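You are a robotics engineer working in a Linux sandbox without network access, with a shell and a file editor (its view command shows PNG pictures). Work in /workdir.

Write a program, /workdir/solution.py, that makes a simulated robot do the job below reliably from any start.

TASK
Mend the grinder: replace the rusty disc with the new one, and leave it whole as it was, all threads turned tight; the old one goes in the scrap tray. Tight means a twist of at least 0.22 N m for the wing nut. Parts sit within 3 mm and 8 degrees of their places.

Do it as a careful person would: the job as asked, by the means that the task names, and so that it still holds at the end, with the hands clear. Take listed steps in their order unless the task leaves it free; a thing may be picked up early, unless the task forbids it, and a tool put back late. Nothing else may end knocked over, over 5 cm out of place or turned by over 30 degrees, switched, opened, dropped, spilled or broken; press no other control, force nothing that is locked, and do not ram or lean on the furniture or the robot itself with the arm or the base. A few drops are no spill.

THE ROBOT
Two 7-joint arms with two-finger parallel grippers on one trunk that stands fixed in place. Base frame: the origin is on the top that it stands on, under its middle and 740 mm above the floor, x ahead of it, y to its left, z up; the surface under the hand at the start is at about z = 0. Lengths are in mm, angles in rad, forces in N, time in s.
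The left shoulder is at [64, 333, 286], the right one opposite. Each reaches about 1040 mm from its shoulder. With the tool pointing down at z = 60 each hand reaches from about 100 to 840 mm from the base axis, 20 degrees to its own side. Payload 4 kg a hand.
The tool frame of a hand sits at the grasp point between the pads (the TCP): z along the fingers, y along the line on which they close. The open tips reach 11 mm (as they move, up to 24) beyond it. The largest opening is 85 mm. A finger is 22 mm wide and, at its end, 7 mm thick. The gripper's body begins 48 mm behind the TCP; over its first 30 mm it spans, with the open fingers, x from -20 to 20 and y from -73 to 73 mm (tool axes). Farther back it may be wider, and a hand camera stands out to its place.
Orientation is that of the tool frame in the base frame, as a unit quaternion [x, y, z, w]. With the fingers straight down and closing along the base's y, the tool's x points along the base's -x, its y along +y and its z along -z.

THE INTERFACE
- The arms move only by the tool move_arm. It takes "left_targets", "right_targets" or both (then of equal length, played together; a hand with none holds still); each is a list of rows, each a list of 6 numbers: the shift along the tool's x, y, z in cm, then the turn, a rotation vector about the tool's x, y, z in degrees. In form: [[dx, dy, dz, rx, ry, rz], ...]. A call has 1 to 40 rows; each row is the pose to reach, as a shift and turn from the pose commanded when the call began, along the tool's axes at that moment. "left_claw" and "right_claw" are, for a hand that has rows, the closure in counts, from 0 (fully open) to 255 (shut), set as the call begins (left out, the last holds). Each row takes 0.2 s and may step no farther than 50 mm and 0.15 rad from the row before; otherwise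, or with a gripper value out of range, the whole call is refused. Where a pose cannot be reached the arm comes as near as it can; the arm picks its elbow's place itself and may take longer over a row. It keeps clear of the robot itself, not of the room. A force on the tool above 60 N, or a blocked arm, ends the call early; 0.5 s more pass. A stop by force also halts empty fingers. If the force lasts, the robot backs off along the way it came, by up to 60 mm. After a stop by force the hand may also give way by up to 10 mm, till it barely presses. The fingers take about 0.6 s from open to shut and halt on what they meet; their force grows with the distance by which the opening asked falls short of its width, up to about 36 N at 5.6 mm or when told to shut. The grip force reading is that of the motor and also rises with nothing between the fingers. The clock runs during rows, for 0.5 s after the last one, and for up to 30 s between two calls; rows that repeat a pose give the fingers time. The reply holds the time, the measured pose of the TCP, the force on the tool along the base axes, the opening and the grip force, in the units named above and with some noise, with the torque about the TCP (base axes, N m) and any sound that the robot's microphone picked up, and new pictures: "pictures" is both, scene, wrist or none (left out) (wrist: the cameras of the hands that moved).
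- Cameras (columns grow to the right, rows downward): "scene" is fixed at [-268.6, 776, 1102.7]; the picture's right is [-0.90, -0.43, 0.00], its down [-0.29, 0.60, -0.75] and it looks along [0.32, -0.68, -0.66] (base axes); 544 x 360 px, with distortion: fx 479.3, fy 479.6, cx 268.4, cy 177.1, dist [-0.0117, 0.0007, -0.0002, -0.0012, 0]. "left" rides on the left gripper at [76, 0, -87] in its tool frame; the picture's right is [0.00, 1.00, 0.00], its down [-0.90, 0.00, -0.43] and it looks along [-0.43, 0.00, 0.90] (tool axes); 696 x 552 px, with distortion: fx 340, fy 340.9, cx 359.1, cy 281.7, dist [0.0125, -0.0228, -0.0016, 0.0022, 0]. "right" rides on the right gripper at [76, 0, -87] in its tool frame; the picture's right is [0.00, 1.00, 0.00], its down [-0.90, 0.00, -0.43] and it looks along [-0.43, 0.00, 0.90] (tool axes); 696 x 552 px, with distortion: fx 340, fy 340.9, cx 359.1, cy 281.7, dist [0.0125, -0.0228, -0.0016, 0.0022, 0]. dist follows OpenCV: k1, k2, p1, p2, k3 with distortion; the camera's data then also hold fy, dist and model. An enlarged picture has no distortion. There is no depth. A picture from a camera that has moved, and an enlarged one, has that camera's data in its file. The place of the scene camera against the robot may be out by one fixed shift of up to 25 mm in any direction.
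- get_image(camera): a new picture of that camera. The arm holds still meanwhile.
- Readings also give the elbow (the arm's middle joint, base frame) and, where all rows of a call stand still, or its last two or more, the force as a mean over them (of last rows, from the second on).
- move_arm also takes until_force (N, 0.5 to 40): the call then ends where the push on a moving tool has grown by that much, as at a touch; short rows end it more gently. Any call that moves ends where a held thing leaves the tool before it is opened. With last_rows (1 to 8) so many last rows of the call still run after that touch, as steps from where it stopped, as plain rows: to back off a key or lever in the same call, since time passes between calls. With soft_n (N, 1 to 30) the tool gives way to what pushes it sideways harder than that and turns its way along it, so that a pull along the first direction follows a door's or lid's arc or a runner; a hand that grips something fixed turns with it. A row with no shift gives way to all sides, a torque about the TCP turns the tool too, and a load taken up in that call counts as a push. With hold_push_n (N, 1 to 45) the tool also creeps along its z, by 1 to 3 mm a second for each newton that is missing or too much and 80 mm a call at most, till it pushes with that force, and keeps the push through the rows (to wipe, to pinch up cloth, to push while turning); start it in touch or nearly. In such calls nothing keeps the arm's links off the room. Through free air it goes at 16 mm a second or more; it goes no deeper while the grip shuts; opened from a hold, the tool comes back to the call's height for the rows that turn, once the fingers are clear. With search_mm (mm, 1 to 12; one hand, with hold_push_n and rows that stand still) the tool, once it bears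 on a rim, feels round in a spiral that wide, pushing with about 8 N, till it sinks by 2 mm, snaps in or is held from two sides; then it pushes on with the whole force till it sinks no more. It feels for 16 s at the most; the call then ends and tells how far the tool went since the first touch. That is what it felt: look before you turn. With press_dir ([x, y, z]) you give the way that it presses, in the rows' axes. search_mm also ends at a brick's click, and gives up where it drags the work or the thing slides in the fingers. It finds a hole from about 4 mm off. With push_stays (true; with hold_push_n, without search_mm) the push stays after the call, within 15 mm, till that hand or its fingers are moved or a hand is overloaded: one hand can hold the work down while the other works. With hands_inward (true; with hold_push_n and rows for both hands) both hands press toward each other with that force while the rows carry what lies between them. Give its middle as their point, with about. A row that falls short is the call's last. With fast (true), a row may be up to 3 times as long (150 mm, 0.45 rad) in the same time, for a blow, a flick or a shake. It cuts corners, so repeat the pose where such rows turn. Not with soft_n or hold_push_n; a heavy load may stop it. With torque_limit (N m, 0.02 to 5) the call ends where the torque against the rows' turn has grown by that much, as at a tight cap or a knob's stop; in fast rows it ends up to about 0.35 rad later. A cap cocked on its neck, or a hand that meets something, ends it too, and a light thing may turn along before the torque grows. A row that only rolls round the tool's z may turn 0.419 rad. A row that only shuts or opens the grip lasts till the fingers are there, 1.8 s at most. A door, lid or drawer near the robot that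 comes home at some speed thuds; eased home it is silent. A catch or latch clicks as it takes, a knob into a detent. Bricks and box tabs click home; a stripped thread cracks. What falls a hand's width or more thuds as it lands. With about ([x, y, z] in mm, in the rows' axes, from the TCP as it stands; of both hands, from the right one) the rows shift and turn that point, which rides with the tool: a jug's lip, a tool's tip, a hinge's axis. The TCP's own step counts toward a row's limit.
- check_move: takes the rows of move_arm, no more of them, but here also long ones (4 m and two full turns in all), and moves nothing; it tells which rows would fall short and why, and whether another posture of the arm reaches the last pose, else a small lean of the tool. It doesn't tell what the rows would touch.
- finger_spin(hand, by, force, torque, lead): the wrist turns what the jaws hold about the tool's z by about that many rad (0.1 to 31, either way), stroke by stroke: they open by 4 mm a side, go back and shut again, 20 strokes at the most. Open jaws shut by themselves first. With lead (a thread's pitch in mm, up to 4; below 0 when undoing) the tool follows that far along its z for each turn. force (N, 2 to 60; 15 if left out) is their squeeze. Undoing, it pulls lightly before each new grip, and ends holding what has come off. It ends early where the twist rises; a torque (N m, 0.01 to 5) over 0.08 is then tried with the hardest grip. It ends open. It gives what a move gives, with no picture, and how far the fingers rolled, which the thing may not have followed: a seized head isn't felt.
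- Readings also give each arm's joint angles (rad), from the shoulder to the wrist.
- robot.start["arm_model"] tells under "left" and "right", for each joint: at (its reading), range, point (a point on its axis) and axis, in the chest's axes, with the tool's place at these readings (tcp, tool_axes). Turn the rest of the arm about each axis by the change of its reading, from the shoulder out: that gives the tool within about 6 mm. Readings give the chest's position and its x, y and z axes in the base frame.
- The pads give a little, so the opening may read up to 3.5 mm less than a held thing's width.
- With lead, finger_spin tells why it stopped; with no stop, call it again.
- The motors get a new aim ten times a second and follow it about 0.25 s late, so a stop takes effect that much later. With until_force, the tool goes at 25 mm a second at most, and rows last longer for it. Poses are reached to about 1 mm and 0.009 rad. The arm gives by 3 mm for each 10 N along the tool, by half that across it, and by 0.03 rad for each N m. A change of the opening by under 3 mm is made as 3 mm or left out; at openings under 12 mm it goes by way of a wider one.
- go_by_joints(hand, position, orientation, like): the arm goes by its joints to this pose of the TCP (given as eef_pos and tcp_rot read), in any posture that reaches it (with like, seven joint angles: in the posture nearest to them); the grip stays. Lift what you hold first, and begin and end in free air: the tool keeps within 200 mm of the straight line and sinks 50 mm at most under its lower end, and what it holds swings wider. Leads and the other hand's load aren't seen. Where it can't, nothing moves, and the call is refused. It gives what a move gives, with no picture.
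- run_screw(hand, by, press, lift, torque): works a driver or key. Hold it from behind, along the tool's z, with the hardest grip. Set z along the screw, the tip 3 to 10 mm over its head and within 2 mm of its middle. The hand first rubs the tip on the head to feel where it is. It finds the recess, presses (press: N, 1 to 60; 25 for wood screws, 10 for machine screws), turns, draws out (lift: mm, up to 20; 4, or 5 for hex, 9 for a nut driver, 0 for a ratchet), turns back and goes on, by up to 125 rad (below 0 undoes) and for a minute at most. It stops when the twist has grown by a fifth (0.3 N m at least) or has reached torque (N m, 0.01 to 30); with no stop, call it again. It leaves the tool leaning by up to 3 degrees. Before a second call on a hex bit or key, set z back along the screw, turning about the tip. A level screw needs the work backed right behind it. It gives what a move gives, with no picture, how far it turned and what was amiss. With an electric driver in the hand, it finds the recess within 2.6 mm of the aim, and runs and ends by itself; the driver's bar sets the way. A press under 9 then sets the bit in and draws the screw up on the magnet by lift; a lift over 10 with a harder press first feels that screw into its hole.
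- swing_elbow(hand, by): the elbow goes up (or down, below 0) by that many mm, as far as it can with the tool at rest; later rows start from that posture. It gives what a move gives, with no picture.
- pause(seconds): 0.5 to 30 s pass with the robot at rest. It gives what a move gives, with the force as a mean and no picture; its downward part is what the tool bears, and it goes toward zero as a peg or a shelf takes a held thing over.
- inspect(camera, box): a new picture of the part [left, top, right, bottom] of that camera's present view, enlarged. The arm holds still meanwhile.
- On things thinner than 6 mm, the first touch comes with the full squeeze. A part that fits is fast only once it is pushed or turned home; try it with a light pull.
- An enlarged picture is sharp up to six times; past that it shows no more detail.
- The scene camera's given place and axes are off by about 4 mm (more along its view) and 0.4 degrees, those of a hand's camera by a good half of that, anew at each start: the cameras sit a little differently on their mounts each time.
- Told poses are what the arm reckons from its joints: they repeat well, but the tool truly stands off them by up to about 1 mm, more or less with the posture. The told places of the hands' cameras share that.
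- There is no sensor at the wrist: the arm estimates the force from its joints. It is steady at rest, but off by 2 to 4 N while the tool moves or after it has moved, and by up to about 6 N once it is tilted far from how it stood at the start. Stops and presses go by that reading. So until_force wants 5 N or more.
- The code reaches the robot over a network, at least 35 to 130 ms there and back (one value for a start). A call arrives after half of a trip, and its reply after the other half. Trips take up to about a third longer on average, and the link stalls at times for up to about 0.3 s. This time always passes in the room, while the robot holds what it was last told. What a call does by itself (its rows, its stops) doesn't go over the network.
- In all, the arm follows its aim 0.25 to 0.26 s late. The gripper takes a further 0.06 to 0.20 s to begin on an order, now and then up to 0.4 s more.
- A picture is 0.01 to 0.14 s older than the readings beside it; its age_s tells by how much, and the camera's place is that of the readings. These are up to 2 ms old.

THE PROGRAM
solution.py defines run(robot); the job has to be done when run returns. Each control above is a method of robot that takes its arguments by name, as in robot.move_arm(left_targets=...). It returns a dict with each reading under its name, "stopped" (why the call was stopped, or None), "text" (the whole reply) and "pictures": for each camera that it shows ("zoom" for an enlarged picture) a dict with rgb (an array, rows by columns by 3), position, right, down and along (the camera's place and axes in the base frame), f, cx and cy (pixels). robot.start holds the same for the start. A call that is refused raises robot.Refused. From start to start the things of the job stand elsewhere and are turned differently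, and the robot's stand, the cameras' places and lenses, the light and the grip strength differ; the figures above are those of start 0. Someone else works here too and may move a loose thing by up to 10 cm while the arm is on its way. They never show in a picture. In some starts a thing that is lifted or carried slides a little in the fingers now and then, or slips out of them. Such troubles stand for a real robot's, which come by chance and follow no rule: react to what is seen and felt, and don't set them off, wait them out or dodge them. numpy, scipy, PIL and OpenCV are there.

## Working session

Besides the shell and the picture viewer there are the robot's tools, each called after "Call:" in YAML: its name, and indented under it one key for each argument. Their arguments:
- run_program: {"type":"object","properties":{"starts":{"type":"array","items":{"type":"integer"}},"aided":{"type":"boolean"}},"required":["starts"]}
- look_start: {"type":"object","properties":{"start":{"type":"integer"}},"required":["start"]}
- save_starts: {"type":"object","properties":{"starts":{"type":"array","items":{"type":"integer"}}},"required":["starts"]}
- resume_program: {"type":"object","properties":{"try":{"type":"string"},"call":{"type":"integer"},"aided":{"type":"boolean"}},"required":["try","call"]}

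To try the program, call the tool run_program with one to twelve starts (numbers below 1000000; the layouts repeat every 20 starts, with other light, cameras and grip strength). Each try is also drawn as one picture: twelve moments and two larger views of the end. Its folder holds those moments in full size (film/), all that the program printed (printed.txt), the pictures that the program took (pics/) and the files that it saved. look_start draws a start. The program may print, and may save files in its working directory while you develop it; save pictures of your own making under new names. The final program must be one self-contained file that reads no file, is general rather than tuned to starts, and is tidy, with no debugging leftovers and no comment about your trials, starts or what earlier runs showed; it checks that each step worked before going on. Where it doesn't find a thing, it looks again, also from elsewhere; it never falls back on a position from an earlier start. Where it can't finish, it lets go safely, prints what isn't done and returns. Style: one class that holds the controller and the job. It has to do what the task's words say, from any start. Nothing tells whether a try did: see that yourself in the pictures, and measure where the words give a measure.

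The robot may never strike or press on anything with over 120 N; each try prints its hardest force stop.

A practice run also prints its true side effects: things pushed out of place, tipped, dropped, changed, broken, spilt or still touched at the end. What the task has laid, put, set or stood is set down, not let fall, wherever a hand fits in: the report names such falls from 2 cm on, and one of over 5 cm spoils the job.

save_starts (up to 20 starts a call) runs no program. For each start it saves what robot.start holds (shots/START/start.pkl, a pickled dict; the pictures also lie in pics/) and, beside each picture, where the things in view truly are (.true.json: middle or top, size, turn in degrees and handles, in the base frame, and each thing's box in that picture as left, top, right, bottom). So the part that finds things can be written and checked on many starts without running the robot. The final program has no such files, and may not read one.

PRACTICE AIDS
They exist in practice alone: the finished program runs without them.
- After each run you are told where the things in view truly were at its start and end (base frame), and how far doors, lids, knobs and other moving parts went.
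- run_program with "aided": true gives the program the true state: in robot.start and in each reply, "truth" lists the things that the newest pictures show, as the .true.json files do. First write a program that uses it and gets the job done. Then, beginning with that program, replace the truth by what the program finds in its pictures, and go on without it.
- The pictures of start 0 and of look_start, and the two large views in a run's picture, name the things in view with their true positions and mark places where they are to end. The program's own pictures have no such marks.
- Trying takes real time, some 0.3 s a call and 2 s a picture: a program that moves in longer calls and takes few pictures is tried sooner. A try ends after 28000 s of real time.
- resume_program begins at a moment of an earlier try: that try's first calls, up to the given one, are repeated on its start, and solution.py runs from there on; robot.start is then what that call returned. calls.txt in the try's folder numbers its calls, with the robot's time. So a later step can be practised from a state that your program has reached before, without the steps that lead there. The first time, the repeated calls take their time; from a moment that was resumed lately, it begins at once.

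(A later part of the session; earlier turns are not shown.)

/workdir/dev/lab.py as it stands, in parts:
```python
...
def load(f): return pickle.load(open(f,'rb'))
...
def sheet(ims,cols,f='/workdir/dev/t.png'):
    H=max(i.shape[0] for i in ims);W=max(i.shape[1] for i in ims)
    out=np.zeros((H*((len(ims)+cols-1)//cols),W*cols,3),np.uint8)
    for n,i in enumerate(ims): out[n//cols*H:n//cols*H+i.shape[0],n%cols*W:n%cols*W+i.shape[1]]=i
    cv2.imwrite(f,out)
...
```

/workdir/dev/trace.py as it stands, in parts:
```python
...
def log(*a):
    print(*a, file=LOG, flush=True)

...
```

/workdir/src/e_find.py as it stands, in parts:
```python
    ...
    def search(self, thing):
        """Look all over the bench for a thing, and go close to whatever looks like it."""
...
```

```bash
cd /workdir; grep -n "scrap\|!!" runs/014_start27/log.txt | head -20; awk '/^scrap/{f=1} f' runs/014_start27/log.txt | cut -c1-330 | sed -n 1,75p
```

```text
18:      #16 spot scrap tray 0.00 None
19:      #16 spot scrap tray 0.14 (905.8 -353.3 -0.0 | r0.0 p-0.0 y94.6)
20:      #16 spot scrap tray 0.48 (92.1 124.5 -1.7 | r-0.1 p-0.0 y137.6)
21:      #16 spot scrap tray 0.41 (91.3 124.6 -1.0 | r0.4 p-0.2 y137.4)
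22:      #16 spot scrap tray 0.00 None
23:      #16 spot scrap tray 0.00 None
25:      found [('grinder', '(219.2 -64.0 0.0 | r0.0 p0.0 y-45.2)'), ('new disc', '(259.9 -316.5 -1.1 | r0.1 p-0.2 y-16.2)'), ('scrap tray', '(92.1 124.5 -1.7 | r-0.1 p-0.0 y137.6)')]
42:      truth new disc [260.0, -316.0, 14.0] y72.0 t0 [0.0, 28.0]; pressure bridge [219.0, -64.0, 153.0] y-45.0 t0 [130.0, 176.0]; wing nut [168.0, -13.0, 152.0] y-45.0 t0 [141.0, 163.0]; wing nut [270.0, -115.0, 152.0] y-45.0 t0 [141.0, 163.0]; rusty disc [219.0, -64.0, 114.0] y-45.0 t0 [100.0, 128.0]; leaflet [592.0, -97.0, 133.0] y-33.0 t0 [0.0, 265.0]; scrap tray [93.0, 125.0, 20.0] y-42.0 t0 [0.0, 40.0]
44:      truth new disc [260.0, -316.0, 14.0] y72.0 t0 [0.0, 28.0]; pressure bridge [219.0, -64.0, 153.0] y-45.0 t0 [130.0, 176.0]; wing nut [168.0, -13.0, 152.0] y-45.0 t0 [141.0, 163.0]; wing nut [270.0, -115.0, 152.0] y-45.0 t0 [141.0, 163.0]; rusty disc [219.0, -64.0, 114.0] y-45.0 t0 [100.0, 128.0]; leaflet [592.0, -97.0, 133.0] y-33.0 t0 [0.0, 265.0]; scrap tray [93.0, 125.0, 20.0] y-42.0 t0 [0.0, 40.0]
49:      truth new disc [260.0, -316.0, 14.0] y72.0 t0 [0.0, 28.0]; pressure bridge [219.0, -64.0, 153.0] y-45.0 t0 [130.0, 176.0]; wing nut [168.0, -13.0, 152.0] y-45.0 t0 [141.0, 163.0]; wing nut [270.0, -115.0, 152.0] y-45.0 t0 [141.0, 163.0]; rusty disc [219.0, -64.0, 114.0] y-45.0 t0 [100.0, 128.0]; leaflet [592.0, -97.0, 133.0] y-33.0 t0 [0.0, 265.0]; scrap tray [93.0, 125.0, 20.0] y-42.0 t0 [0.0, 40.0]
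51:      truth new disc [260.0, -316.0, 14.0] y72.0 t0 [0.0, 28.0]; pressure bridge [219.0, -64.0, 153.0] y-45.0 t0 [130.0, 176.0]; wing nut [168.0, -13.0, 152.0] y-45.0 t0 [141.0, 163.0]; wing nut [270.0, -115.0, 152.0] y-45.0 t0 [141.0, 163.0]; rusty disc [219.0, -64.0, 114.0] y-45.0 t0 [100.0, 128.0]; leaflet [592.0, -97.0, 133.0] y-33.0 t0 [0.0, 265.0]; scrap tray [93.0, 125.0, 20.0] y-42.0 t0 [0.0, 40.0]
125:      truth new disc [260.0, -316.0, 14.0] y72.0 t0 [0.0, 28.0]; pressure bridge [219.0, -64.0, 153.0] y-45.0 t0 [130.0, 176.0]; wing nut [168.0, -13.0, 152.0] y-45.0 t0 [141.0, 163.0]; wing nut [381.0, -160.0, 11.0] y28.0 t0 [0.0, 22.0]; rusty disc [219.0, -64.0, 114.0] y-45.0 t0 [100.0, 128.0]; leaflet [592.0, -97.0, 133.0] y-33.0 t0 [0.0, 265.0]; scrap tray [93.0, 125.0, 20.0] y-42.0 t0 [0.0, 40.0]
144:      truth new disc [260.0, -316.0, 14.0] y72.0 t0 [0.0, 28.0]; pressure bridge [219.0, -64.0, 153.0] y-45.0 t0 [130.0, 176.0]; wing nut [168.0, -13.0, 152.0] y-45.0 t0 [141.0, 163.0]; wing nut [381.0, -160.0, 11.0] y28.0 t0 [0.0, 22.0]; rusty disc [219.0, -64.0, 114.0] y-45.0 t0 [100.0, 128.0]; scrap tray [93.0, 125.0, 20.0] y-42.0 t0 [0.0, 40.0]
146:      truth new disc [260.0, -316.0, 14.0] y72.0 t0 [0.0, 28.0]; pressure bridge [219.0, -64.0, 153.0] y-45.0 t0 [130.0, 176.0]; wing nut [168.0, -13.0, 152.0] y-45.0 t0 [141.0, 163.0]; wing nut [381.0, -160.0, 11.0] y28.0 t0 [0.0, 22.0]; rusty disc [219.0, -64.0, 114.0] y-45.0 t0 [100.0, 128.0]; scrap tray [93.0, 125.0, 20.0] y-42.0 t0 [0.0, 40.0]
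151:      truth new disc [260.0, -316.0, 14.0] y72.0 t0 [0.0, 28.0]; pressure bridge [219.0, -64.0, 153.0] y-45.0 t0 [130.0, 176.0]; wing nut [168.0, -13.0, 152.0] y-45.0 t0 [141.0, 163.0]; wing nut [381.0, -160.0, 11.0] y28.0 t0 [0.0, 22.0]; rusty disc [219.0, -64.0, 114.0] y-45.0 t0 [100.0, 128.0]; scrap tray [93.0, 125.0, 20.0] y-42.0 t0 [0.0, 40.0]; leaflet [592.0, -97.0, 133.0] y-33.0 t0 [0.0, 265.0]
153:      truth new disc [260.0, -316.0, 14.0] y72.0 t0 [0.0, 28.0]; pressure bridge [219.0, -64.0, 153.0] y-45.0 t0 [130.0, 176.0]; wing nut [168.0, -13.0, 152.0] y-45.0 t0 [141.0, 163.0]; wing nut [381.0, -160.0, 11.0] y28.0 t0 [0.0, 22.0]; rusty disc [219.0, -64.0, 114.0] y-45.0 t0 [100.0, 128.0]; scrap tray [93.0, 125.0, 20.0] y-42.0 t0 [0.0, 40.0]; leaflet [592.0, -97.0, 133.0] y-33.0 t0 [0.0, 265.0]
227:      truth new disc [260.0, -316.0, 14.0] y72.0 t0 [0.0, 28.0]; pressure bridge [219.0, -64.0, 153.0] y-45.0 t0 [130.0, 176.0]; wing nut [382.0, 179.0, 11.0] y21.0 t0 [0.0, 22.0]; wing nut [381.0, -160.0, 11.0] y28.0 t0 [0.0, 22.0]; rusty disc [219.0, -64.0, 114.0] y-45.0 t0 [100.0, 128.0]; scrubbing brush [252.0, 398.0, 42.0] y-39.0 t0 [0.0, 84.0]; scrap tray [93.0, 125.0, 20.0] y-42.0 t0 [0.0, 40.0]; leaflet [592.0, -97.0, 133.0] y-33.0 t0 [0.0, 265.0]
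236:      truth new disc [260.0, -316.0, 14.0] y72.0 t0 [0.0, 28.0]; pressure bridge [219.0, -64.0, 153.0] y-45.0 t0 [130.0, 176.0]; wing nut [382.0, 179.0, 11.0] y21.0 t0 [0.0, 22.0]; wing nut [381.0, -160.0, 11.0] y28.0 t0 [0.0, 22.0]; rusty disc [219.0, -64.0, 114.0] y-45.0 t0 [100.0, 128.0]; scrap tray [93.0, 125.0, 20.0] y-42.0 t0 [0.0, 40.0]; leaflet [592.0, -97.0, 133.0] y-33.0 t0 [0.0, 265.0]
282:scrap t433.4 #215 rusty disc
290:      truth new disc [260.0, -316.0, 14.0] y72.0 t0 [0.0, 28.0]; pressure bridge [359.0, -320.0, 23.0] y-65.0 t0 [0.0, 46.0]; wing nut [382.0, 179.0, 11.0] y21.0 t0 [0.0, 22.0]; wing nut [381.0, -160.0, 11.0] y28.0 t0 [0.0, 22.0]; rusty disc [219.0, -64.0, 114.0] y-45.0 t0 [100.0, 128.0]; scrap tray [93.0, 125.0, 20.0] y-42.0 t0 [0.0, 40.0]; leaflet [592.0, -97.0, 133.0] y-33.0 t0 [0.0, 265.0]
scrap t433.4 #215 rusty disc
take t433.4 #215 rusty disc (92.1 124.5 -1.7 | r-0.1 p-0.0 y137.6)
pick t433.4 #215 rusty disc (92.1 124.5 -1.7 | r-0.1 p-0.0 y137.6)
approach t433.4 #215 rusty disc (92.1 124.5 -1.7 | r-0.1 p-0.0 y137.6)
   #217 t439.4 l 12 {'left_claw': 90} (218.6 -64.6 224.8 | r-0.0 p0.3 y105.2) F[3.2, -0.3, 1.5] Tz-0.03 o55.6 j7 0.04 el[141, 205, 679] 
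      hold (219.1 -64.3 139.2 | r0.0 p0.0 y105.0) 29.7 True
sight_grinder t439.4 #217 (219.1 -64.3 100.0 | r0.0 p0.0 y-45.0) 
      #218 support 0.85 at (218.8 -63.8 -0.9 | r-0.1 p-0.1 y-45.0)
      truth new disc [260.0, -316.0, 14.0] y72.0 t0 [0.0, 28.0]; pressure bridge [359.0, -320.0, 23.0] y-65.0 t0 [0.0, 46.0]; wing nut [382.0, 179.0, 11.0] y21.0 t0 [0.0, 22.0]; wing nut [381.0, -160.0, 11.0] y28.0 t0 [0.0, 22.0]; rusty disc [219.0, -64.0, 114.0] y-45.0 t0 [100.0, 128.0]; scrap tray [93.0, 125.0, 20.0] y-42.0 t0
approach t439.4 #218 rusty disc (92.1 124.5 -1.7 | r-0.1 p-0.0 y137.6)
   #220 t441.9 l 1 {'left_claw': 90} (218.7 -65.0 224.5 | r-0.1 p0.1 y105.2) F[3.1, -0.2, 1.2] Tz-0.02 o55.6 j7 0.04 el[142, 204, 679] 
      hold (218.8 -63.8 139.2 | r0.0 p0.0 y105.0) 29.7 True
   #221 t443.1 l 3  (218.6 -64.4 169.3 | r-0.0 p-0.2 y105.2) F[1.9, -0.4, 0.8] Tz0.11 o55.6 j7 0.01 el[155, 179, 667] 
      #222 support 0.92 at (219.2 -64.6 100.0 | r-0.2 p-0.2 y-45.5)
   #223 t444.0 l 1  (218.8 -64.6 169.6 | r0.1 p-0.1 y104.7) F[0.7, 0.2, 1.5] Tz0.08 o55.6 j7 0.02 el[155, 179, 667] 
   #224 t444.8 l 1  (219.8 -64.7 169.9 | r0.1 p-0.1 y104.8) F[0.2, -0.7, 1.4] Tz0.04 o55.6 j7 0.02 el[156, 179, 667] 
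   #225 t445.6 l 1  (218.5 -64.3 168.5 | r0.1 p-0.1 y104.7) F[0.1, -0.8, 1.5] Tz0.02 o55.6 j7 0.02 el[156, 179, 667] 
   #226 t446.4 l 1  (219.7 -64.5 169.7 | r0.1 p0.4 y104.7) F[-0.5, -1.5, 1.1] Tz-0.03 o55.6 j7 0.03 el[156, 181, 668] 
   #227 t449.9 l 15 {'until_force': 10} (219.1 -64.6 139.6 | r0.0 p0.3 y104.7) F[-0.3, 0.0, 1.1] Tz0.06 o55.6 j7 0.01 el[164, 165, 659] 
   #228 t450.7 l 1  (219.1 -64.6 139.7 | r0.0 p0.3 y104.7) F[-0.2, 0.1, 1.1] Tz0.08 o55.6 j7 0.01 el[164, 165, 659] 
   #229 t451.9 l 1 {'left_claw': 255} (219.2 -64.8 139.8 | r0.0 p0.3 y104.7) F[0.9, -1.2, 1.2] Tz0.1 o30.0 j7 0.01 el[164, 165, 659] 
check_grasp t451.9 #229  
      #230 support 0.90 at (0.7 0.0 -39.9 | r0.0 p0.1 y-148.7)
      held at True (219.1 -64.4 99.9 | r-0.2 p-0.1 y-44.0) grasp (0.7 0.0 -39.9 | r0.0 p0.1 y-148.7)
   #231 t455.6 l 15 {'until_force': 22} (219.1 -64.5 170.0 | r0.0 p0.3 y104.7) F[-0.2, 1.4, -4.3] Tz0.0 o30.0 j7 0.03 el[156, 181, 668] 
   #232 check left_targets 19 left hand would fall short: row 16, 17, 19 (row 16: joint 4 at its end (1 is at the shoulder); short by 10.0 mm and 0.0 rad; no clear posture reaches the last pose from here; it does with the tool turned by [0.157, -0.209, 0.0] rad about the base axes)
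   #233 check left_targets 18 left hand would fall short: row 18 (row 18: joint 4 at its end (1 is at the shoulder); short by 40.0 mm and 0.0 rad; no clear posture reaches the last pose from here; it does with the tool turned by [0.244, -0.087, 0.0] rad about the base axes)
   #234 check left_targets 18 left hand would fall short: row 18 (row 18: joint 4 at its end (1 is at the shoulder); short by 40.0 mm and 0.0 rad; no clear posture reaches the last pose from here; it does with the tool turned by [0.262, 0.035, 0.0] rad about the base axes)
   #235 check left_targets 21 left hand would fall short: row 21 (row 21: joint 4 at its end (1 is at the shoulder); short by 40.0 mm and 0.0 rad; no clear posture reaches the last pose from here; it does with the tool turned by [0.087, 0.244, 0.0] rad about the base axes)
   #236 check left_targets 22 left hand would fall short: row 22 (row 22: joint 4, 7 at its end (1 is at the shoulder); short by 33.0 mm and 0.0 rad; no clear posture reaches the last pose from here; it does with the tool turned by [0.209, 0.157, 0.0] rad about the base axes)
   #237 check left_targets 15 left hand would fall short: row 12, 13, 15 (row 12: joint 4 at its end (1 is at the shoulder); short by 21.0 mm and 0.0 rad; no clear posture reaches the last pose from here; it does with the tool turned by [0.157, 0.209, 0.0] rad about the base axes)
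   #238 check left_targets 25 left hand would fall short: row 25 (row 25: joint 4 at its end (1 is at the shoulder); short by 40.0 mm and 0.0 rad; no clear posture reaches the last pose from here; it does with the tool turned by [0.035, 0.262, 0.0] rad about the base axes)
   #239 check left_targets 23 left hand would fall short: row 23 (row 23: joint 4, 7 at its end (1 is at the shoulder); short by 42.0 mm and 0.0 rad; no clear posture reaches the last pose from here; it does with the tool turned by [0.087, 0.244, 0.0] rad about the base axes)
   #240 check left_targets 17 left hand would fall short: row 17 (row 17: joint 4 at its end (1 is at the shoulder); short by 40.0 mm and 0.0 rad; no clear posture reaches the last pose from here; it does with the tool turned by [0.157, 0.209, 0.0] rad about the base axes)
   #241 check left_targets 15 left hand would fall short: row 12, 13, 15 (row 12: joint 4 at its end (1 is at the shoulder); short by 10.0 mm and 0.035 rad; no clear posture reaches the last pose from here; it does with the tool turned by [0.087, 0.244, 0.0] rad about the base axes)
   #242 check left_targets 14 left hand would fall short: row 14 (row 14: joint 4 at its end (1 is at the shoulder); short by 40.0 mm and 0.0 rad; no clear posture reaches the last pose from here; it does with the tool turned by [0.035, 0.262, 0.0] rad about the base axes)
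!! scrap: this hand does not reach the tray
recover t455.6 #242
withdraw t455.6 #242
   #243 t461.8 l 24 {'until_force': 22} (219.1 -64.5 229.5 | r0.2 p0.3 y104.7) F[2.5, -2.7, -5.1] Tz0.04 o30.0 j7 0.04 el[143, 208, 680] 
lay_aside t461.8 #243
check_grasp t461.8 #243
      #244 support 0.91 at (0.7 0.0 -39.9 | r-0.0 p0.1 y-148.2)
      held at True (218.8 -64.1 189.6 | r-0.4 p-0.1 y-43.5) grasp (0.7 0.0 -39.9 | r-0.0 p0.1 y-148.2)
   #245 check left_targets 17 left hand would fall short: row 12, 13, 14, 15, 16, 17 (row 12: joint 4 at its end (1 is at the shoulder); short by 24.0 mm and 0.07 rad; no clear posture reaches the last pose from here; it does with the tool turned by [-0.454, -0.262, 0.0] rad about the base
   #246 check left_targets 17 left hand would fall short: row 12, 13, 14, 15, 16, 17 (row 12: joint 4 at its end (1 is at the shoulder); short by 24.0 mm and 0.07 rad; no clear posture reaches the last pose from here; it does with the tool turned by [-0.454, -0.262, 0.0] rad about the base
   #247 check left_targets 17 left hand would fall short: row 12, 13, 14, 15, 16, 17 (row 12: joint 4 at its end (1 is at the shoulder); short by 24.0 mm and 0.105 rad; no clear posture reaches the last pose from here; it does with the tool turned by [-0.454, -0.262, 0.0] rad about the bas
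   #248 check left_targets 19 left hand would fall short: row 13, 14, 15, 16, 17, 18, 19 (row 13: joint 4 at its end (1 is at the shoulder); short by 6.0 mm and 0.017 rad; no clear posture reaches the last pose from here; it does with the tool turned by [-0.454, -0.262, 0.0] rad about the 
   #249 check left_targets 17 left hand would fall short: row 12, 13, 14, 15, 16, 17 (row 12: joint 4 at its end (1 is at the shoulder); short by 24.0 mm and 0.017 rad; no clear posture reaches the last pose from here; it does with the tool turned by [-0.454, -0.262, 0.0] rad about the bas
   #250 check left_targets 19 left hand would fall short: row 12, 13, 14, 15, 16, 17, 18, 19 (row 12: joint 4 at its end (1 is at the shoulder); short by 19.0 mm and 0.017 rad; no clear posture reaches the last pose from here)
   #251 check left_targets 18 left hand would fall short: row 12, 13, 14, 15, 16, 17, 18 (row 12: joint 4 at its end (1 is at the shoulder); short by 29.0 mm and 0.0 rad; no clear posture reaches the last pose from here; it does with the tool turned by [-0.489, -0.157, 0.0] rad about the b
   #252 check left_targets 17 left hand would fall short: row 12, 13, 14, 15, 16, 17 (row 12: joint 4 at its end (1 is at the shoulder); short by 24.0 mm and 0.035 rad; no clear posture reaches the last pose from here; it does with the tool turned by [-0.454, -0.262, 0.0] rad about the bas
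   #253 check left_targets 19 left hand would fall short: row 12, 13, 14, 15, 16, 17, 18, 19 (row 12: joint 4 at its end (1 is at the shoulder); short by 19.0 mm and 0.017 rad; no clear posture reaches the last pose from here)
   #254 check left_targets 19 left hand would fall short: row 12, 13, 14, 15, 16, 17, 18, 19 (row 12: joint 4 at its end (1 is at the shoulder); short by 19.0 mm and 0.052 rad; no clear posture reaches the last pose from here)
   #255 check left_targets 18 left hand would fall short: row 12, 13, 14, 15, 16, 17, 18 (row 12: joint 4 at its end (1 is at the shoulder); short by 29.0 mm and 0.052 rad; no clear posture reaches the last pose from here; it does with the tool turned by [-0.489, -0.157, 0.0] rad about the
   #256 check left_targets 18 left hand would fall short: row 12, 13, 14, 15, 16, 17, 18 (row 12: joint 4 at its end (1 is at the shoulder); short by 29.0 mm and 0.052 rad; no clear posture reaches the last pose from here; it does with the tool turned by [-0.489, -0.157, 0.0] rad about the
   #257 check left_targets 23 left hand would fall short: row 17, 18, 19, 20, 21, 22, 23 (row 17: joint 4 at its end (1 is at the shoulder); short by 20.0 mm and 0.14 rad; no clear posture reaches the last pose from here; it does with the tool turned by [-0.454, -0.262, 0.0] rad about the 
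   #258 check left_targets 19 left hand would fall short: row 12, 13, 14, 15, 16, 17, 18, 19 (row 12: joint 4 at its end (1 is at the shoulder); short by 19.0 mm and 0.052 rad; no clear posture reaches the last pose from here)
   #259 check left_targets 19 left hand would fall short: row 12, 13, 14, 15, 16, 17, 18, 19 (row 12: joint 4 at its end (1 is at the shoulder); short by 18.0 mm and 0.07 rad; no clear posture reaches the last pose from here)
   #260 check left_targets 18 left hand would fall short: row 12, 13, 14, 15, 16, 17, 18 (row 12: joint 4 at its end (1 is at the shoulder); short by 29.0 mm and 0.105 rad; no clear posture reaches the last pose from here; it does with the tool turned by [-0.489, -0.157, 0.0] rad about the
   #261 check left_targets 18 left hand would fall short: row 12, 13, 14, 15, 16, 17, 18 (row 12: joint 4 at its end (1 is at the shoulder); short by 29.0 mm and 0.105 rad; no clear posture reaches the last pose from here; it does with the tool turned by [-0.489, -0.157, 0.0] rad about the
   #262 check left_targets 19 left hand would fall short: row 12, 13, 14, 15, 16, 17, 18, 19 (row 12: joint 4 at its end (1 is at the shoulder); short by 18.0 mm and 0.087 rad; no clear posture reaches the last pose from here)
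   #263 check left_targets 23 left hand would fall short: row 15, 16, 17, 18, 19, 20, 21, 22, 23 (row 15: joint 4 at its end (1 is at the shoulder); short by 19.0 mm and 0.105 rad; no clear posture reaches the last pose from here)
   #264 check left_targets 20 left hand would fall short: row 13, 14, 15, 16, 17, 18, 19, 20 (row 13: joint 4 at its end (1 is at the shoulder); short by 14.0 mm and 0.07 rad; no clear posture reaches the last pose from here; it does with the tool turned by [-0.489, -0.157, 0.0] rad about 
   #265 check left_targets 21 left hand would fall short: row 14, 15, 16, 17, 18, 19, 20, 21 (row 14: joint 4 at its end (1 is at the shoulder); short by 21.0 mm and 0.122 rad; no clear posture reaches the last pose from here; it does with the tool turned by [-0.489, -0.157, 0.0] rad about
   #266 check left_targets 20 left hand would fall short: row 11, 12, 13, 14, 15, 16, 17, 18, 19, 20 (row 11: joint 4 at its end (1 is at the shoulder); short by 8.0 mm and 0.0 rad; no clear posture reaches the last pose from here)
   #267 check left_targets 20 left hand would fall short: row 11, 12, 13, 14, 15, 16, 17, 18, 19, 20 (row 11: joint 4 at its end (1 is at the shoulder); short by 8.0 mm and 0.017 rad; no clear posture reaches the last pose from here)
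   #268 check left_targets 20 left hand would fall short: row 11, 12, 13, 14, 15, 16, 17, 18, 19, 20 (row 11: joint 4 at its end (1 is at the shoulder); short by 8.0 mm and 0.017 rad; no clear posture reaches the last pose from here)
   #269 check left_targets 20 left hand would fall short: row 11, 12, 13, 14, 15, 16, 17, 18, 19, 20 (row 11: joint 4 at its end (1 is at the shoulder); short by 8.0 mm and 0.017 rad; no clear posture reaches the last pose from here)
   #270 check left_targets 20 left hand would fall short: row 11, 12, 13, 14, 15, 16, 17, 18, 19, 20 (row 11: joint 4 at its end (1 is at the shoulder); short by 8.0 mm and 0.035 rad; no clear posture reaches the last pose from here)
   #271 check left_targets 21 left hand would fall short: row 12, 13, 14, 15, 16, 17, 18, 19, 20, 21 (row 12: joint 4 at its end (1 is at the shoulder); short by 17.0 mm and 0.07 rad; no clear posture reaches the last pose from here)
   #272 check left_targets 20 left hand would fall short: row 12, 13, 14, 15, 16, 17, 18, 19, 20 (row 12: joint 4 at its end (1 is at the shoulder); short by 28.0 mm and 0.0 rad; no clear posture reaches the last pose from here)
   #273 check left_targets 20 left hand would fall short: row 12, 13, 14, 15, 16, 17, 18, 19, 20 (row 12: joint 4 at its end (1 is at the shoulder); short by 28.0 mm and 0.035 rad; no clear posture reaches the last pose from here)
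   #274 check left_targets 20 left hand would fall short: row 12, 13, 14, 15, 16, 17, 18, 19, 20 (row 12: joint 4 at its end (1 is at the shoulder); short by 28.0 mm and 0.052 rad; no clear posture reaches the last pose from here)
!! lay_aside: there is no free spot for the rusty disc
```

View /workdir/runs/014_start22/film.png

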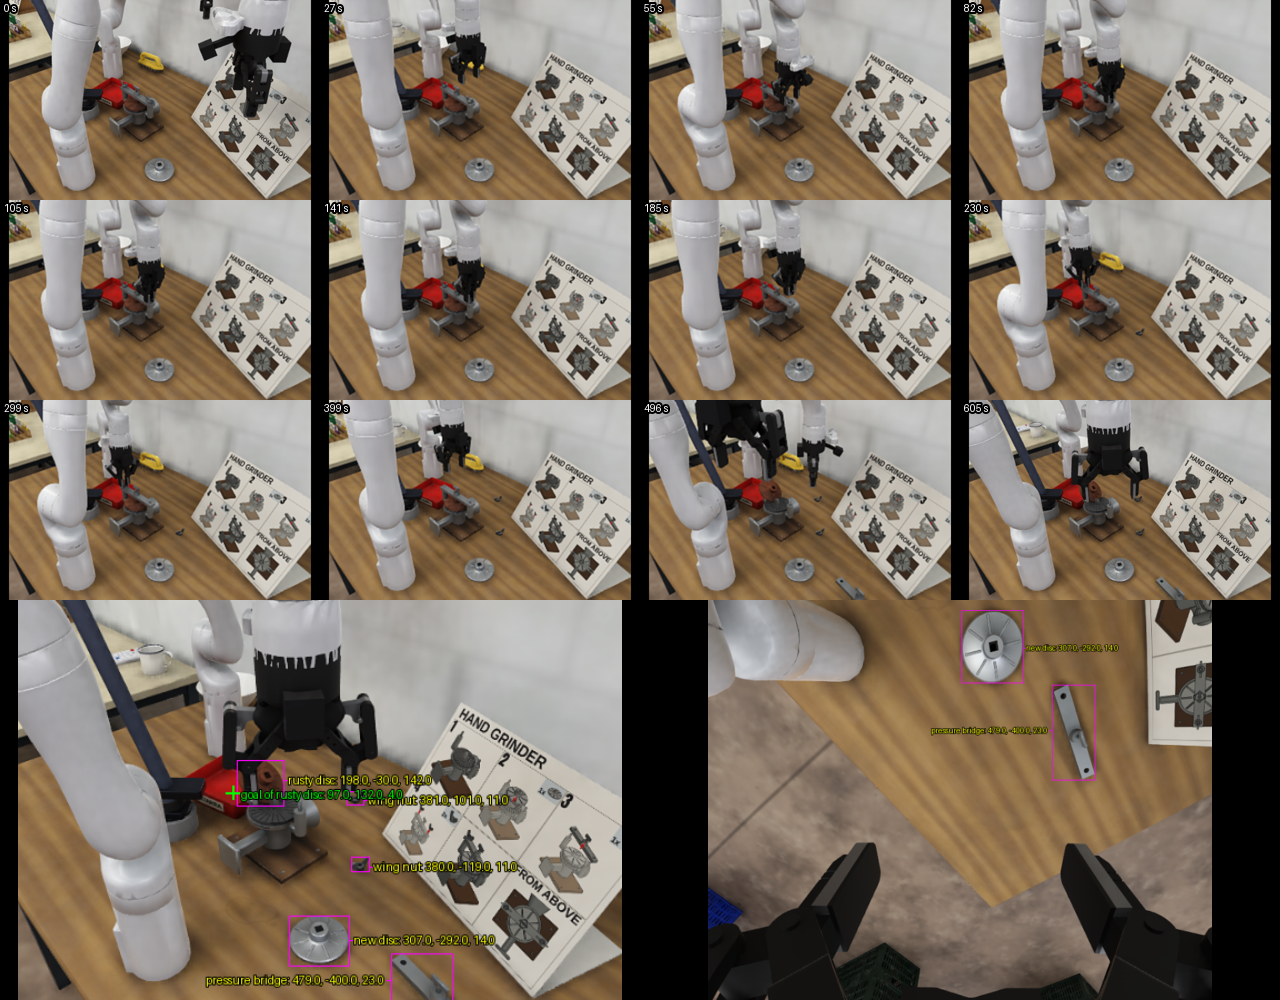

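```bash
cd /workdir && cat > dev/map.py <<'EOF'
from lab import *
ims=[]
for r in sys.argv[1:]:
    h,m,o=load(f'/workdir/runs/{r}/map.pkl')
    im=cv2.applyColorMap((np.minimum(h,300)*255/300).astype(np.uint8),cv2.COLORMAP_TURBO); im[(h==0)&o]=(200,200,200); im[(h==0)&~o]=(60,110,160); im[(m<100)&~o]//=2
    im=cv2.resize(im[::-1,::-1],None,fx=4,fy=4,interpolation=cv2.INTER_NEAREST)
    for x,y in ((0,0),(60,330),(60,-330)): cv2.circle(im,(int((890-y)*.4),int((940-x)*.4)),18,(255,255,255),1)
    for x,y in ((60,330),(60,-330)): cv2.circle(im,(int((890-y)*.4),int((940-x)*.4)),100,(255,255,255),1)
    ims.append(im)
sheet(ims,2)
EOF
cat > dev/show.sh <<'EOF'
#!/bin/bash
# show.sh RUN PATTERN [before] [after] [width]: compact log excerpt
grep -v "^      truth" /workdir/runs/$1/log.txt | sed -E 's/ F\[([^]]*)\]/ F\1/; s/ el\[[^]]*\]//; s/\{.(left|right)_claw.: ([0-9]+)\}/c\2/; s/ j7 \S+//' | grep -m${6:-1} -B${3:-10} -A${4:-5} -- "$2" | cut -c1-${5:-190}
EOF
chmod +x dev/show.sh; cd dev; python3 map.py 014_start27 014_start22 014_start25 014_start29; ./show.sh 014_start29 "did not take" 32 2; echo; ./show.sh 014_start22 "has turned" 22 8
```

```text
   #412 t790.7 l 15 {'until_force': 10} (440.4 39.5 25.8 | r0.1 p-0.3 y111.1) F-1.2, 2.0, 1.2 Tz-0.02 o55.6 
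   #413 t791.5 l 1  (440.5 39.5 26.2 | r0.1 p-0.3 y111.1) F-1.0, 1.9, 1.1 Tz-0.03 o55.6 
   #414 t792.3 l 1  (439.4 39.4 25.2 | r0.1 p-0.3 y111.1) F-1.2, 1.6, 0.8 Tz0.07 o55.6 
   #415 t793.2 l 1  (440.0 40.3 26.1 | r0.1 p-0.3 y111.1) F-1.2, 1.5, 0.6 Tz0.07 o55.6 
   #416 t794.0 l 1  (438.4 40.3 25.0 | r0.1 p-0.3 y111.1) F-0.8, 1.8, 1.0 Tz0.06 o55.6 
   #417 t795.4 l 1 c255 (438.6 40.1 25.2 | r0.1 p-0.3 y111.4) F-1.2, 2.2, 0.9 Tz0.15 o16.8 
check_grasp t795.4 #417  
      #418 support 0.96 at (0.7 0.1 -25.7 | r-0.2 p-0.4 y-179.7)
      held at True (438.1 40.8 -0.5 | r-0.3 p-0.0 y-68.3) grasp (0.7 0.1 -25.7 | r-0.2 p-0.4 y-179.7)
   #419 t799.2 l 15 {'until_force': 22} (438.8 39.7 56.0 | r0.1 p-0.3 y111.4) F-1.3, 0.6, -0.7 Tz-0.03 o16.8 
bring_over_seat t799.2 #419  
   #421 t803.2 l 16  (246.0 10.9 192.4 | r-0.2 p-0.4 y-147.4) F-1.3, 1.5, 1.2 Tz-0.1 o16.8 
sight_grinder t803.2 #421 (260.9 21.3 141.0 | r0.0 p0.0 y-90.1) 
      #422 support 0.85 at (260.5 -50.6 -0.7 | r-0.0 p-0.0 y-90.1)
check_grasp t803.2 #422
      #423 support 0.97 at (0.9 0.1 -25.8 | r0.1 p0.4 y-180.0)
      held at True (245.1 10.3 166.6 | r0.3 p0.8 y32.7) grasp (0.9 0.1 -25.8 | r0.1 p0.4 y-180.0)
   #424 t804.7 l 1  (261.9 22.2 191.7 | r0.0 p0.5 y-146.9) F-1.8, 0.4, 1.7 Tz0.01 o16.8 
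   #425 t805.5 l 1  (261.9 22.3 184.8 | r-0.1 p0.4 y-146.9) F-2.9, 0.9, 1.2 Tz0.05 o16.8 
   #426 t806.3 l 1  (261.9 22.3 185.1 | r-0.1 p0.4 y-146.9) F-2.8, 1.1, 1.5 Tz0.05 o16.8 
   #427 t807.1 l 1  (261.2 21.5 185.3 | r-0.1 p0.4 y-147.0) F-2.5, 0.8, 1.4 Tz-0.07 o16.8 
check_grasp t807.1 #427
      #428 support 0.97 at (0.9 0.1 -25.9 | r0.1 p0.3 y-179.9)
      held at True (260.6 21.0 159.4 | r0.3 p-0.1 y33.1) grasp (0.9 0.1 -25.9 | r0.1 p0.3 y-179.9)
   #429 t808.2 l 1  (262.0 22.3 184.9 | r-0.1 p0.4 y-146.9) F-2.6, 0.6, 1.4 Tz-0.04 o16.8 
   #430 t809.0 l 1  (261.9 22.2 185.0 | r-0.1 p0.4 y-146.9) F-2.6, 0.6, 1.4 Tz-0.04 o16.8 
   #431 t809.8 l 1  (261.0 21.6 184.7 | r-0.1 p0.4 y-147.0) F-2.4, 0.5, 0.9 Tz0.12 o16.8 
slide_on t809.8 #431  
sink t809.8 #431  
   #432 t812.0 l 8 {'until_force': 6} (261.3 21.1 176.0 | r-0.1 p0.4 y-146.9) F-1.7, 0.6, 1.3 Tz-0.1 o16.8 stopped in row 8 (left hand): the force on the tool changed by as much as was asked
   #433 t817.3 l 23 {'torque_limit': 0.6} (260.2 21.9 175.0 | r-0.2 p0.3 y33.1) F-0.5, 1.4, 1.2 Tz-0.03 o16.8 
   #434 t818.3 l 2  (259.9 22.0 178.4 | r-0.2 p0.3 y33.2) F-0.4, 1.3, 1.0 Tz-0.19 o16.8 
!! start_nut: the second wing nut did not take the thread
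!! fasten: the second wing nut did not take the thread
recover t818.3 #434

lay_aside t365.8 #144
check_grasp t365.8 #144
      #145 support 0.67 at (-0.3 0.3 -26.6 | r1.3 p-0.9 y0.7)
      #145 support 0.66 at (-0.1 0.3 -26.9 | r1.3 p-0.8 y0.7)
      #145 support 0.59 at (-0.7 0.3 -27.9 | r1.9 p12.0 y2.3)
      #145 support 0.66 at (0.3 0.1 -26.6 | r0.6 p-5.4 y0.6)
      #145 support 0.51 at (-5.9 0.4 -30.7 | r3.6 p44.9 y5.1)
      #145 support 0.58 at (7.7 0.5 -28.5 | r-0.2 p-36.5 y3.9)
      #145 support 0.56 at (-10.4 -2.0 -24.2 | r4.9 p58.8 y16.8)
      #145 support 0.64 at (9.3 0.0 -20.5 | r-3.8 p-70.7 y4.2)
      #145 support 0.63 at (-10.4 1.4 -15.6 | r17.8 p87.1 y12.2)
      #145 support 0.55 at (8.8 -0.9 -15.5 | r-36.9 p-86.6 y33.3)
      #145 support 0.63 at (-10.3 1.4 -15.7 | r31.6 p87.8 y26.1)
      #145 support 0.53 at (10.5 -0.8 -17.6 | r-168.7 p-80.3 y164.6)
      held at True (167.7 -11.0 176.1 | r1.7 p-0.6 y-58.7) grasp (-0.3 0.3 -26.6 | r1.3 p-0.9 y0.7)
   #147 t369.4 l 4  (189.0 255.1 480.9 | r-0.1 p-0.1 y-139.3) F0.2, 1.6, 1.3 Tz-0.14 o85.3 
   #149 t372.3 r 11  (380.8 99.0 111.6 | r0.2 p0.2 y-126.8) F-0.4, 1.0, -1.1 Tz-0.13 o15.7 
   #151 t373.3 r 1  (381.9 97.6 111.7 | r-1.3 p0.8 y-127.2) F1.7, 0.1, -1.7 Tz-0.11 o15.7 
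set_down t373.3 #151 (380.0 100.0 0.0 | r0.0 p0.0 y-126.0)
check_grasp t373.3 #151
      #152 support 0.94 at (-0.6 0.1 -26.4 | r0.1 p-0.2 y-22.4)
      held at True (382.1 98.6 85.4 | r-1.4 p0.0 y-149.6) grasp (-0.6 0.1 -26.4 | r0.1 p-0.2 y-22.4)
!! set_down: the second wing nut has turned in the fingers
!! lay_aside: the second wing nut has turned in the fingers
!! remove_nut: the second wing nut has turned in the fingers
recover t373.3 #152
withdraw t373.3 #152
   #153 t378.8 r 24 {'until_force': 22} (381.5 95.6 171.7 | r-1.2 p0.7 y-127.1) F0.1, 0.0, -1.2 Tz-0.12 o15.7 
lay_aside t378.8 #153
check_grasp t378.8 #153
      #154 support 0.94 at (-0.5 0.0 -26.4 | r-0.1 p-0.3 y-22.5)
```

View /workdir/dev/t.png

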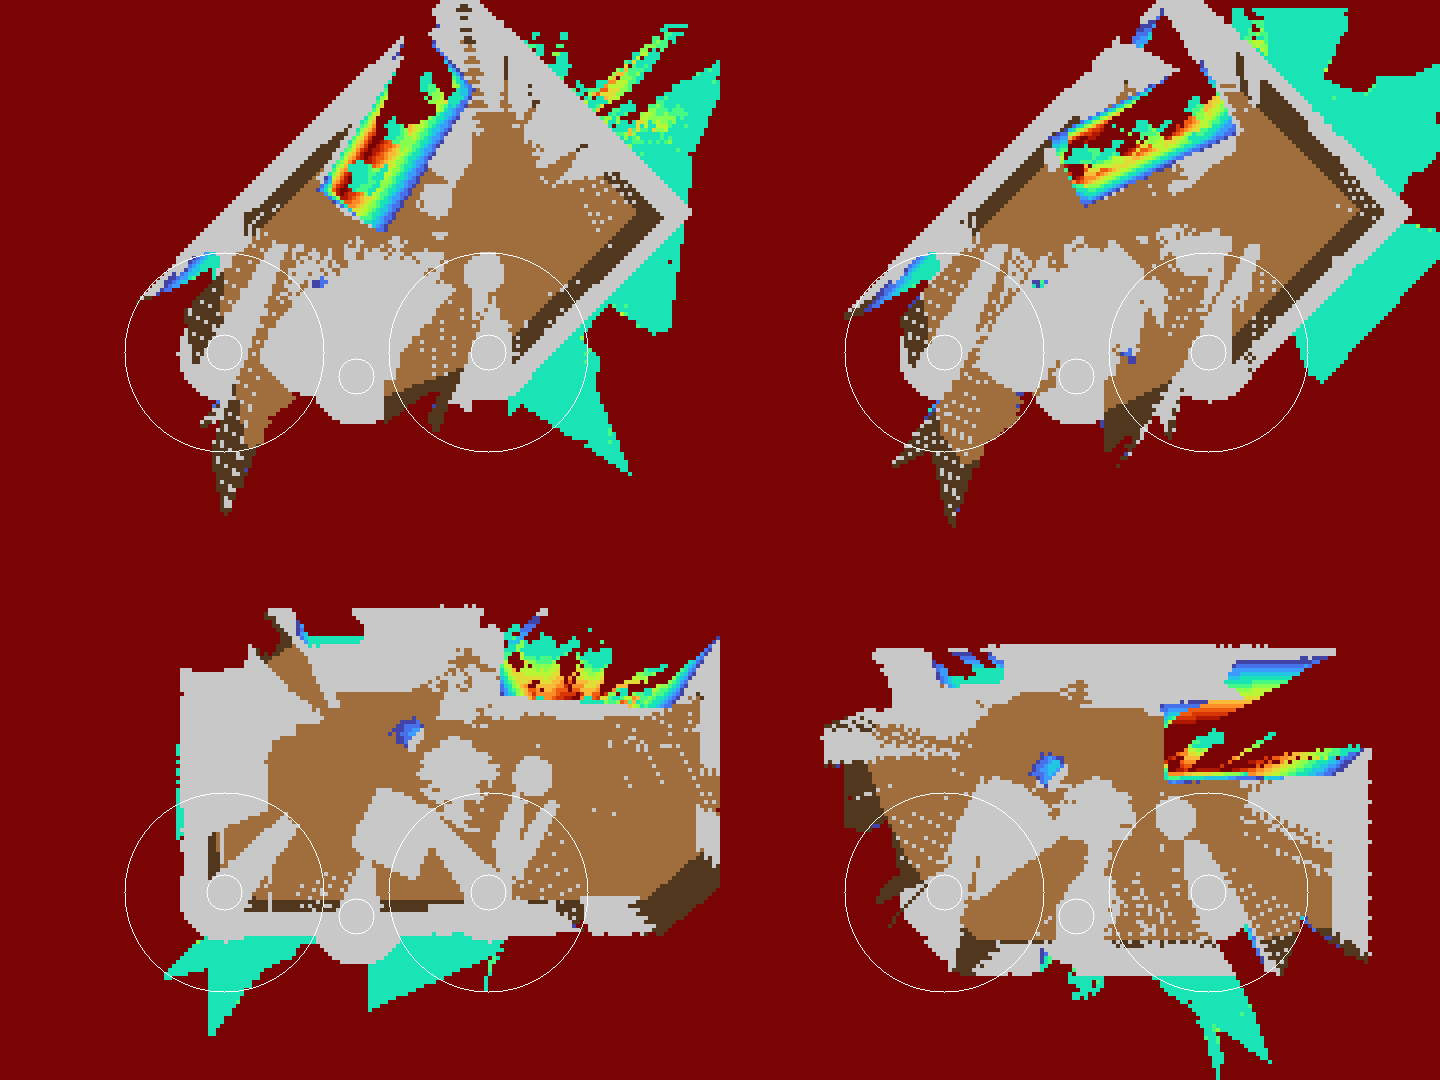

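```bash
cd /workdir && python3 - <<'EOF'
import re,glob
for f in sorted(glob.glob('runs/01[24]_*/log.txt')):
    L=[l for l in open(f).read().split('\n')]
    for i,l in enumerate(L):
        if "'torque_limit': 0.6" in l:
            def p(l):
                m=re.search(r'\((\S+) (\S+) (\S+) \|.*F\[(.*?)\]',l); return f"{m[1]},{m[2]},{m[3]} F{m[4]}" if m else l[:40]
            held=[x for x in L[:i] if 'held at' in x][-1]
            m=re.search(r'\((\S+) (\S+) (\S+) \|',held)
            sup=[x for x in L[:i] if 'support' in x][-1]; g=re.search(r'\((\S+) (\S+) (\S+) \|',sup)
            print(f[5:16],'grasp z',g[3],'|',p(L[i-1]),'|',p(l),'|',p(L[i+1]))
EOF
dev/show.sh 014_start22 "slipped out" 9 30 200
```

```text
012_start22 grasp z -26.2 | 168.8,-13.6,174.8 F3.8, -0.6, -1.0 | 167.9,-12.2,174.1 F4.5, 4.0, -0.6 | 167.9,-12.2,174.1 F5.3, 6.3, -10.3
012_start22 grasp z -25.6 | 271.5,-115.4,173.9 F1.1, 0.1, -0.2 | 268.6,-114.0,173.4 F4.4, 3.9, -3.6 | 268.6,-114.0,173.4 F6.1, 5.2, -11.4
012_start24 grasp z -25.7 | 240.2,-13.5,174.4 F0.6, 1.0, 0.3 | 237.7,-12.0,173.6 F0.0, 7.2, 0.7 | 237.7,-11.9,173.6 F1.5, 9.9, -8.8
012_start24 grasp z -26.0 | 341.8,-115.4,174.4 F0.6, 0.5, 0.4 | 340.4,-113.6,173.9 F-3.6, 3.1, 2.8 | 340.4,-113.6,173.9 F-1.8, 4.6, -6.4
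012_start25 grasp z -25.9 | 359.6,-177.4,173.8 F4.1, 1.2, -2.6 | 359.4,-175.4,173.4 F7.0, 1.4, -0.5 | 359.4,-175.4,173.5 F9.1, 2.8, -10.6
012_start25 grasp z -26.1 | 359.5,-321.8,174.3 F2.0, -1.4, -3.1 | 359.8,-320.9,173.4 F5.0, 2.7, -1.6 | 359.7,-320.8,173.5 F7.8, 0.8, -11.5
012_start26 grasp z -26.0 | 238.6,-13.3,174.5 F-0.2, 2.1, 0.3 | 239.2,-13.3,173.7 F-2.2, 2.0, 0.6 | 239.2,-13.3,173.7 F-1.3, 3.8, -6.2
012_start26 grasp z -25.8 | 341.2,-115.9,174.3 F0.5, 1.8, 0.5 | 339.8,-113.9,173.6 F0.2, 1.5, 1.1 | 339.8,-113.9,173.6 F1.6, 2.7, -5.9
012_start31 grasp z -26.2 | 310.1,-83.2,174.4 F1.7, -0.7, 1.4 | 309.8,-83.2,173.9 F-0.2, 1.8, 1.7 | 309.8,-83.2,174.0 F1.5, 3.5, -7.4
012_start31 grasp z -26.4 | 412.1,-185.7,174.7 F0.4, -2.0, -0.8 | 411.4,-185.0,173.9 F0.5, 2.0, 1.1 | 411.4,-185.0,173.9 F2.8, 3.1, -7.5
012_start32 grasp z -26.4 | 310.5,-84.9,174.5 F0.1, 0.2, -0.9 | 308.4,-83.2,173.9 F-0.4, 1.8, 0.7 | 308.4,-83.2,174.0 F1.0, 3.8, -8.8
012_start32 grasp z -26.3 | 411.4,-185.7,174.4 F0.7, 0.3, 1.3 | 411.0,-185.5,173.7 F-0.2, 6.0, 2.4 | 411.0,-185.5,173.7 F2.3, 6.7, -6.4
012_start36 grasp z -26.2 | 259.9,22.3,174.2 F-0.6, -0.7, 2.2 | 260.1,23.8,173.4 F-1.5, -0.3, 0.3 | 260.1,23.8,173.4 F-0.3, -1.7, -8.6
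012_start38 grasp z -25.9 | 360.2,321.2,174.0 F0.0, -1.1, 0.9 | 360.2,322.5,173.4 F-2.5, -0.5, 3.6 | 360.2,322.5,173.5 F-0.9, 0.2, -7.1
012_start38 grasp z -25.5 | 360.0,177.7,173.9 F1.5, -1.4, 1.6 | 360.2,178.0,173.3 F-3.7, 0.6, 1.3 | 360.2,178.0,173.3 F-2.5, 0.6, -7.4
014_start25 grasp z -25.7 | 360.0,-321.0,173.6 F2.4, -1.3, -2.1 | 359.9,-322.2,172.9 F-3.8, -1.9, -0.2 | 359.9,-322.1,172.9 F-2.4, -1.7, -8.9
014_start25 grasp z -27.1 | 359.6,-177.5,175.0 F1.6, 0.4, -1.1 | 359.4,-177.7,174.3 F4.1, 1.5, -3.1 | 359.4,-177.8,174.3 F5.1, 4.4, -10.1
014_start29 grasp z -26.2 | 260.4,-121.6,174.4 F-2.9, 1.6, 8.4 | 260.2,-122.4,173.3 F-7.2, 0.4, 8.3 | 260.2,-122.4,173.3 F-6.5, -1.5, 2.8
014_start29 grasp z -25.9 | 261.3,21.1,176.0 F-1.7, 0.6, 1.3 | 260.2,21.9,175.0 F-0.5, 1.4, 1.2 | 259.9,22.0,178.4 F-0.4, 1.3, 1.0
014_start29 grasp z -25.7 | 261.0,22.4,173.6 F-1.9, 1.6, 1.9 | 259.0,21.8,172.9 F-5.2, 3.3, 2.0 | 259.0,21.8,173.0 F-4.1, 1.6, -4.6
   #204 t447.3 r 1  (219.2 -63.7 169.0 | r0.1 p0.2 y-104.1) F1.0, 0.2, -0.6 Tz-0.19 o54.8 
   #205 t450.9 r 15 {'until_force': 10} (218.6 -63.6 139.2 | r0.1 p0.2 y-104.0) F0.8, -0.6, 0.4 Tz-0.1 o54.8 
   #206 t451.7 r 1  (218.7 -63.4 139.5 | r0.1 p0.2 y-104.0) F0.7, -0.6, 0.4 Tz-0.09 o54.8 
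   #207 t453.4 r 1 c255 (218.7 -63.4 139.5 | r0.1 p0.2 y-104.0) F0.7, -1.4, -0.5 Tz-0.07 o29.9 
check_grasp t453.4 #207  
      #208 support 0.88 at (-0.2 0.1 -39.8 | r-0.0 p0.3 y60.5)
      held at True (219.0 -63.1 99.7 | r0.2 p0.2 y-43.4) grasp (-0.2 0.1 -39.8 | r-0.0 p0.3 y60.5)
   #209 t457.1 r 15 {'until_force': 22} (218.5 -63.7 170.0 | r0.1 p0.2 y-104.0) F0.1, -0.9, -6.3 Tz-0.29 o29.9 
   #211 t459.0 r 10  (138.7 30.5 204.3 | r0.1 p-0.2 y-98.1) F2.0, 1.0, -0.3 Tz0.01 o0.0 stopped in row 7 (right hand): the held thing left the tool; the commanded pose is now the measured one
!! scrap: the rusty disc slipped out of the fingers
recover t459.0 #211
withdraw t459.0 #211
   #212 t460.0 r 1 c213 (138.7 30.3 204.2 | r0.1 p-0.2 y-98.1) F1.4, -0.3, -0.2 Tz-0.06 o13.9 
   #213 t465.4 r 24 {'until_force': 22} (138.3 30.9 264.2 | r0.1 p-0.1 y-98.2) F1.3, -0.5, -0.8 Tz-0.17 o13.9 
retrieve t465.4 #213 rusty disc
search t465.4 #213 rusty disc
   #215 t469.9 r 19 c0 (229.3 70.1 380.0 | r-0.3 p-0.2 y126.8) F0.0, 0.2, -0.6 Tz-0.05 o85.3 
   #218 t474.2 r 17 c0 (229.8 70.3 380.0 | r-0.1 p0.1 y-112.8) F0.8, 0.0, -1.5 Tz-0.26 o85.3 
   #221 t477.6 l 13  (-46.7 224.5 481.2 | r0.0 p-0.1 y132.7) F0.2, 0.0, -0.2 Tz-0.04 o85.3 
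   #223 t481.7 r 17 c0 (229.7 70.5 380.1 | r-0.2 p0.1 y6.8) F0.0, -0.9, -0.2 Tz-0.18 o85.3 
      #224 spot rusty disc 0.17 (140.1 -49.3 9.5 | r-0.0 p0.0 y1.4)
      #224 spot rusty disc 0.00 None
      #224 spot rusty disc 0.00 None
   #225 check right_targets 31 right hand would fall short: row 24, 25, 26, 27, 28, 29, 30, 31 (row 24: joint 6, 7 at its end (1 is at the shoulder); short by 2.0 mm and 0.995 rad; another posture of 
   #226 check right_targets 27 right hand would fall short: row 24, 25, 26, 27 (row 24: joint 6, 7 at its end (1 is at the shoulder); short by 2.0 mm and 1.03 rad; another posture of the arm reaches t
   #227 check right_targets 35 right hand would fall short: row 24, 25, 26, 27, 28, 29, 30, 31 (row 24: joint 6, 7 at its end (1 is at the shoulder); short by 2.0 mm and 0.977 rad; another posture of 
   #229 t488.1 r 22  (221.5 -493.2 479.6 | r-0.1 p0.3 y-117.2) F0.5, -0.6, 0.4 Tz0.0 o85.3 
   #231 t493.9 l 26 c0 (310.0 -155.3 213.7 | r-0.0 p-0.3 y135.1) F0.2, -0.7, 0.5 Tz-0.05 o85.3 
      #232 spot rusty disc 0.00 None
   #234 t496.4 l 7 c0 (347.8 -63.3 215.2 | r0.1 p-0.2 y-179.9) F0.8, 1.4, -0.5 Tz-0.06 o85.3 
      #235 spot rusty disc 0.10 (60.9 44.0 -0.5 | r-0.0 p0.0 y-9.9)
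   #237 t498.8 l 7 c0 (309.3 28.6 215.1 | r-0.1 p-0.2 y-135.0) F-0.8, 0.5, 0.6 Tz-0.06 o85.3 
      #238 spot rusty disc 0.11 (77.2 73.8 3.6 | r0.0 p0.0 y1.8)
   #240 t501.4 l 7 c0 (217.4 66.6 215.4 | r-0.2 p-0.2 y-89.8) F-0.7, 0.8, 0.6 Tz-0.1 o85.3 
      #241 spot rusty disc 0.00 None
   #242 check left_targets 21 left hand would fall short: row 12, 13, 14, 15, 16, 17, 18, 19 (row 12: the arm would meet the robot's body; short by 1.0 mm and 1.78 rad; another posture of the arm reac
   #243 check left_targets 23 left hand would fall short: row 12, 13, 14, 15, 16, 17, 18, 19 (row 12: the arm would meet the robot's body; short by 1.0 mm and 1.763 rad; another posture of the arm rea
   #244 check left_targets 38 left hand would fall short: row 24, 25, 26, 27, 28, 29, 30, 31, 32, 33, 34, 35, 36, 37, 38 (row 24: the arm would meet the robot's body; short by 1.0 mm and 1.745 rad; an
   #246 t505.2 l 10  (281.6 270.7 479.9 | r-0.1 p0.2 y-71.2) F-0.9, 0.1, -0.9 Tz-0.12 o85.3 
   #248 t510.9 r 25 c0 (126.3 28.0 214.5 | r0.1 p0.0 y-45.0) F0.5, 0.5, 0.7 Tz0.0 o85.3 
```

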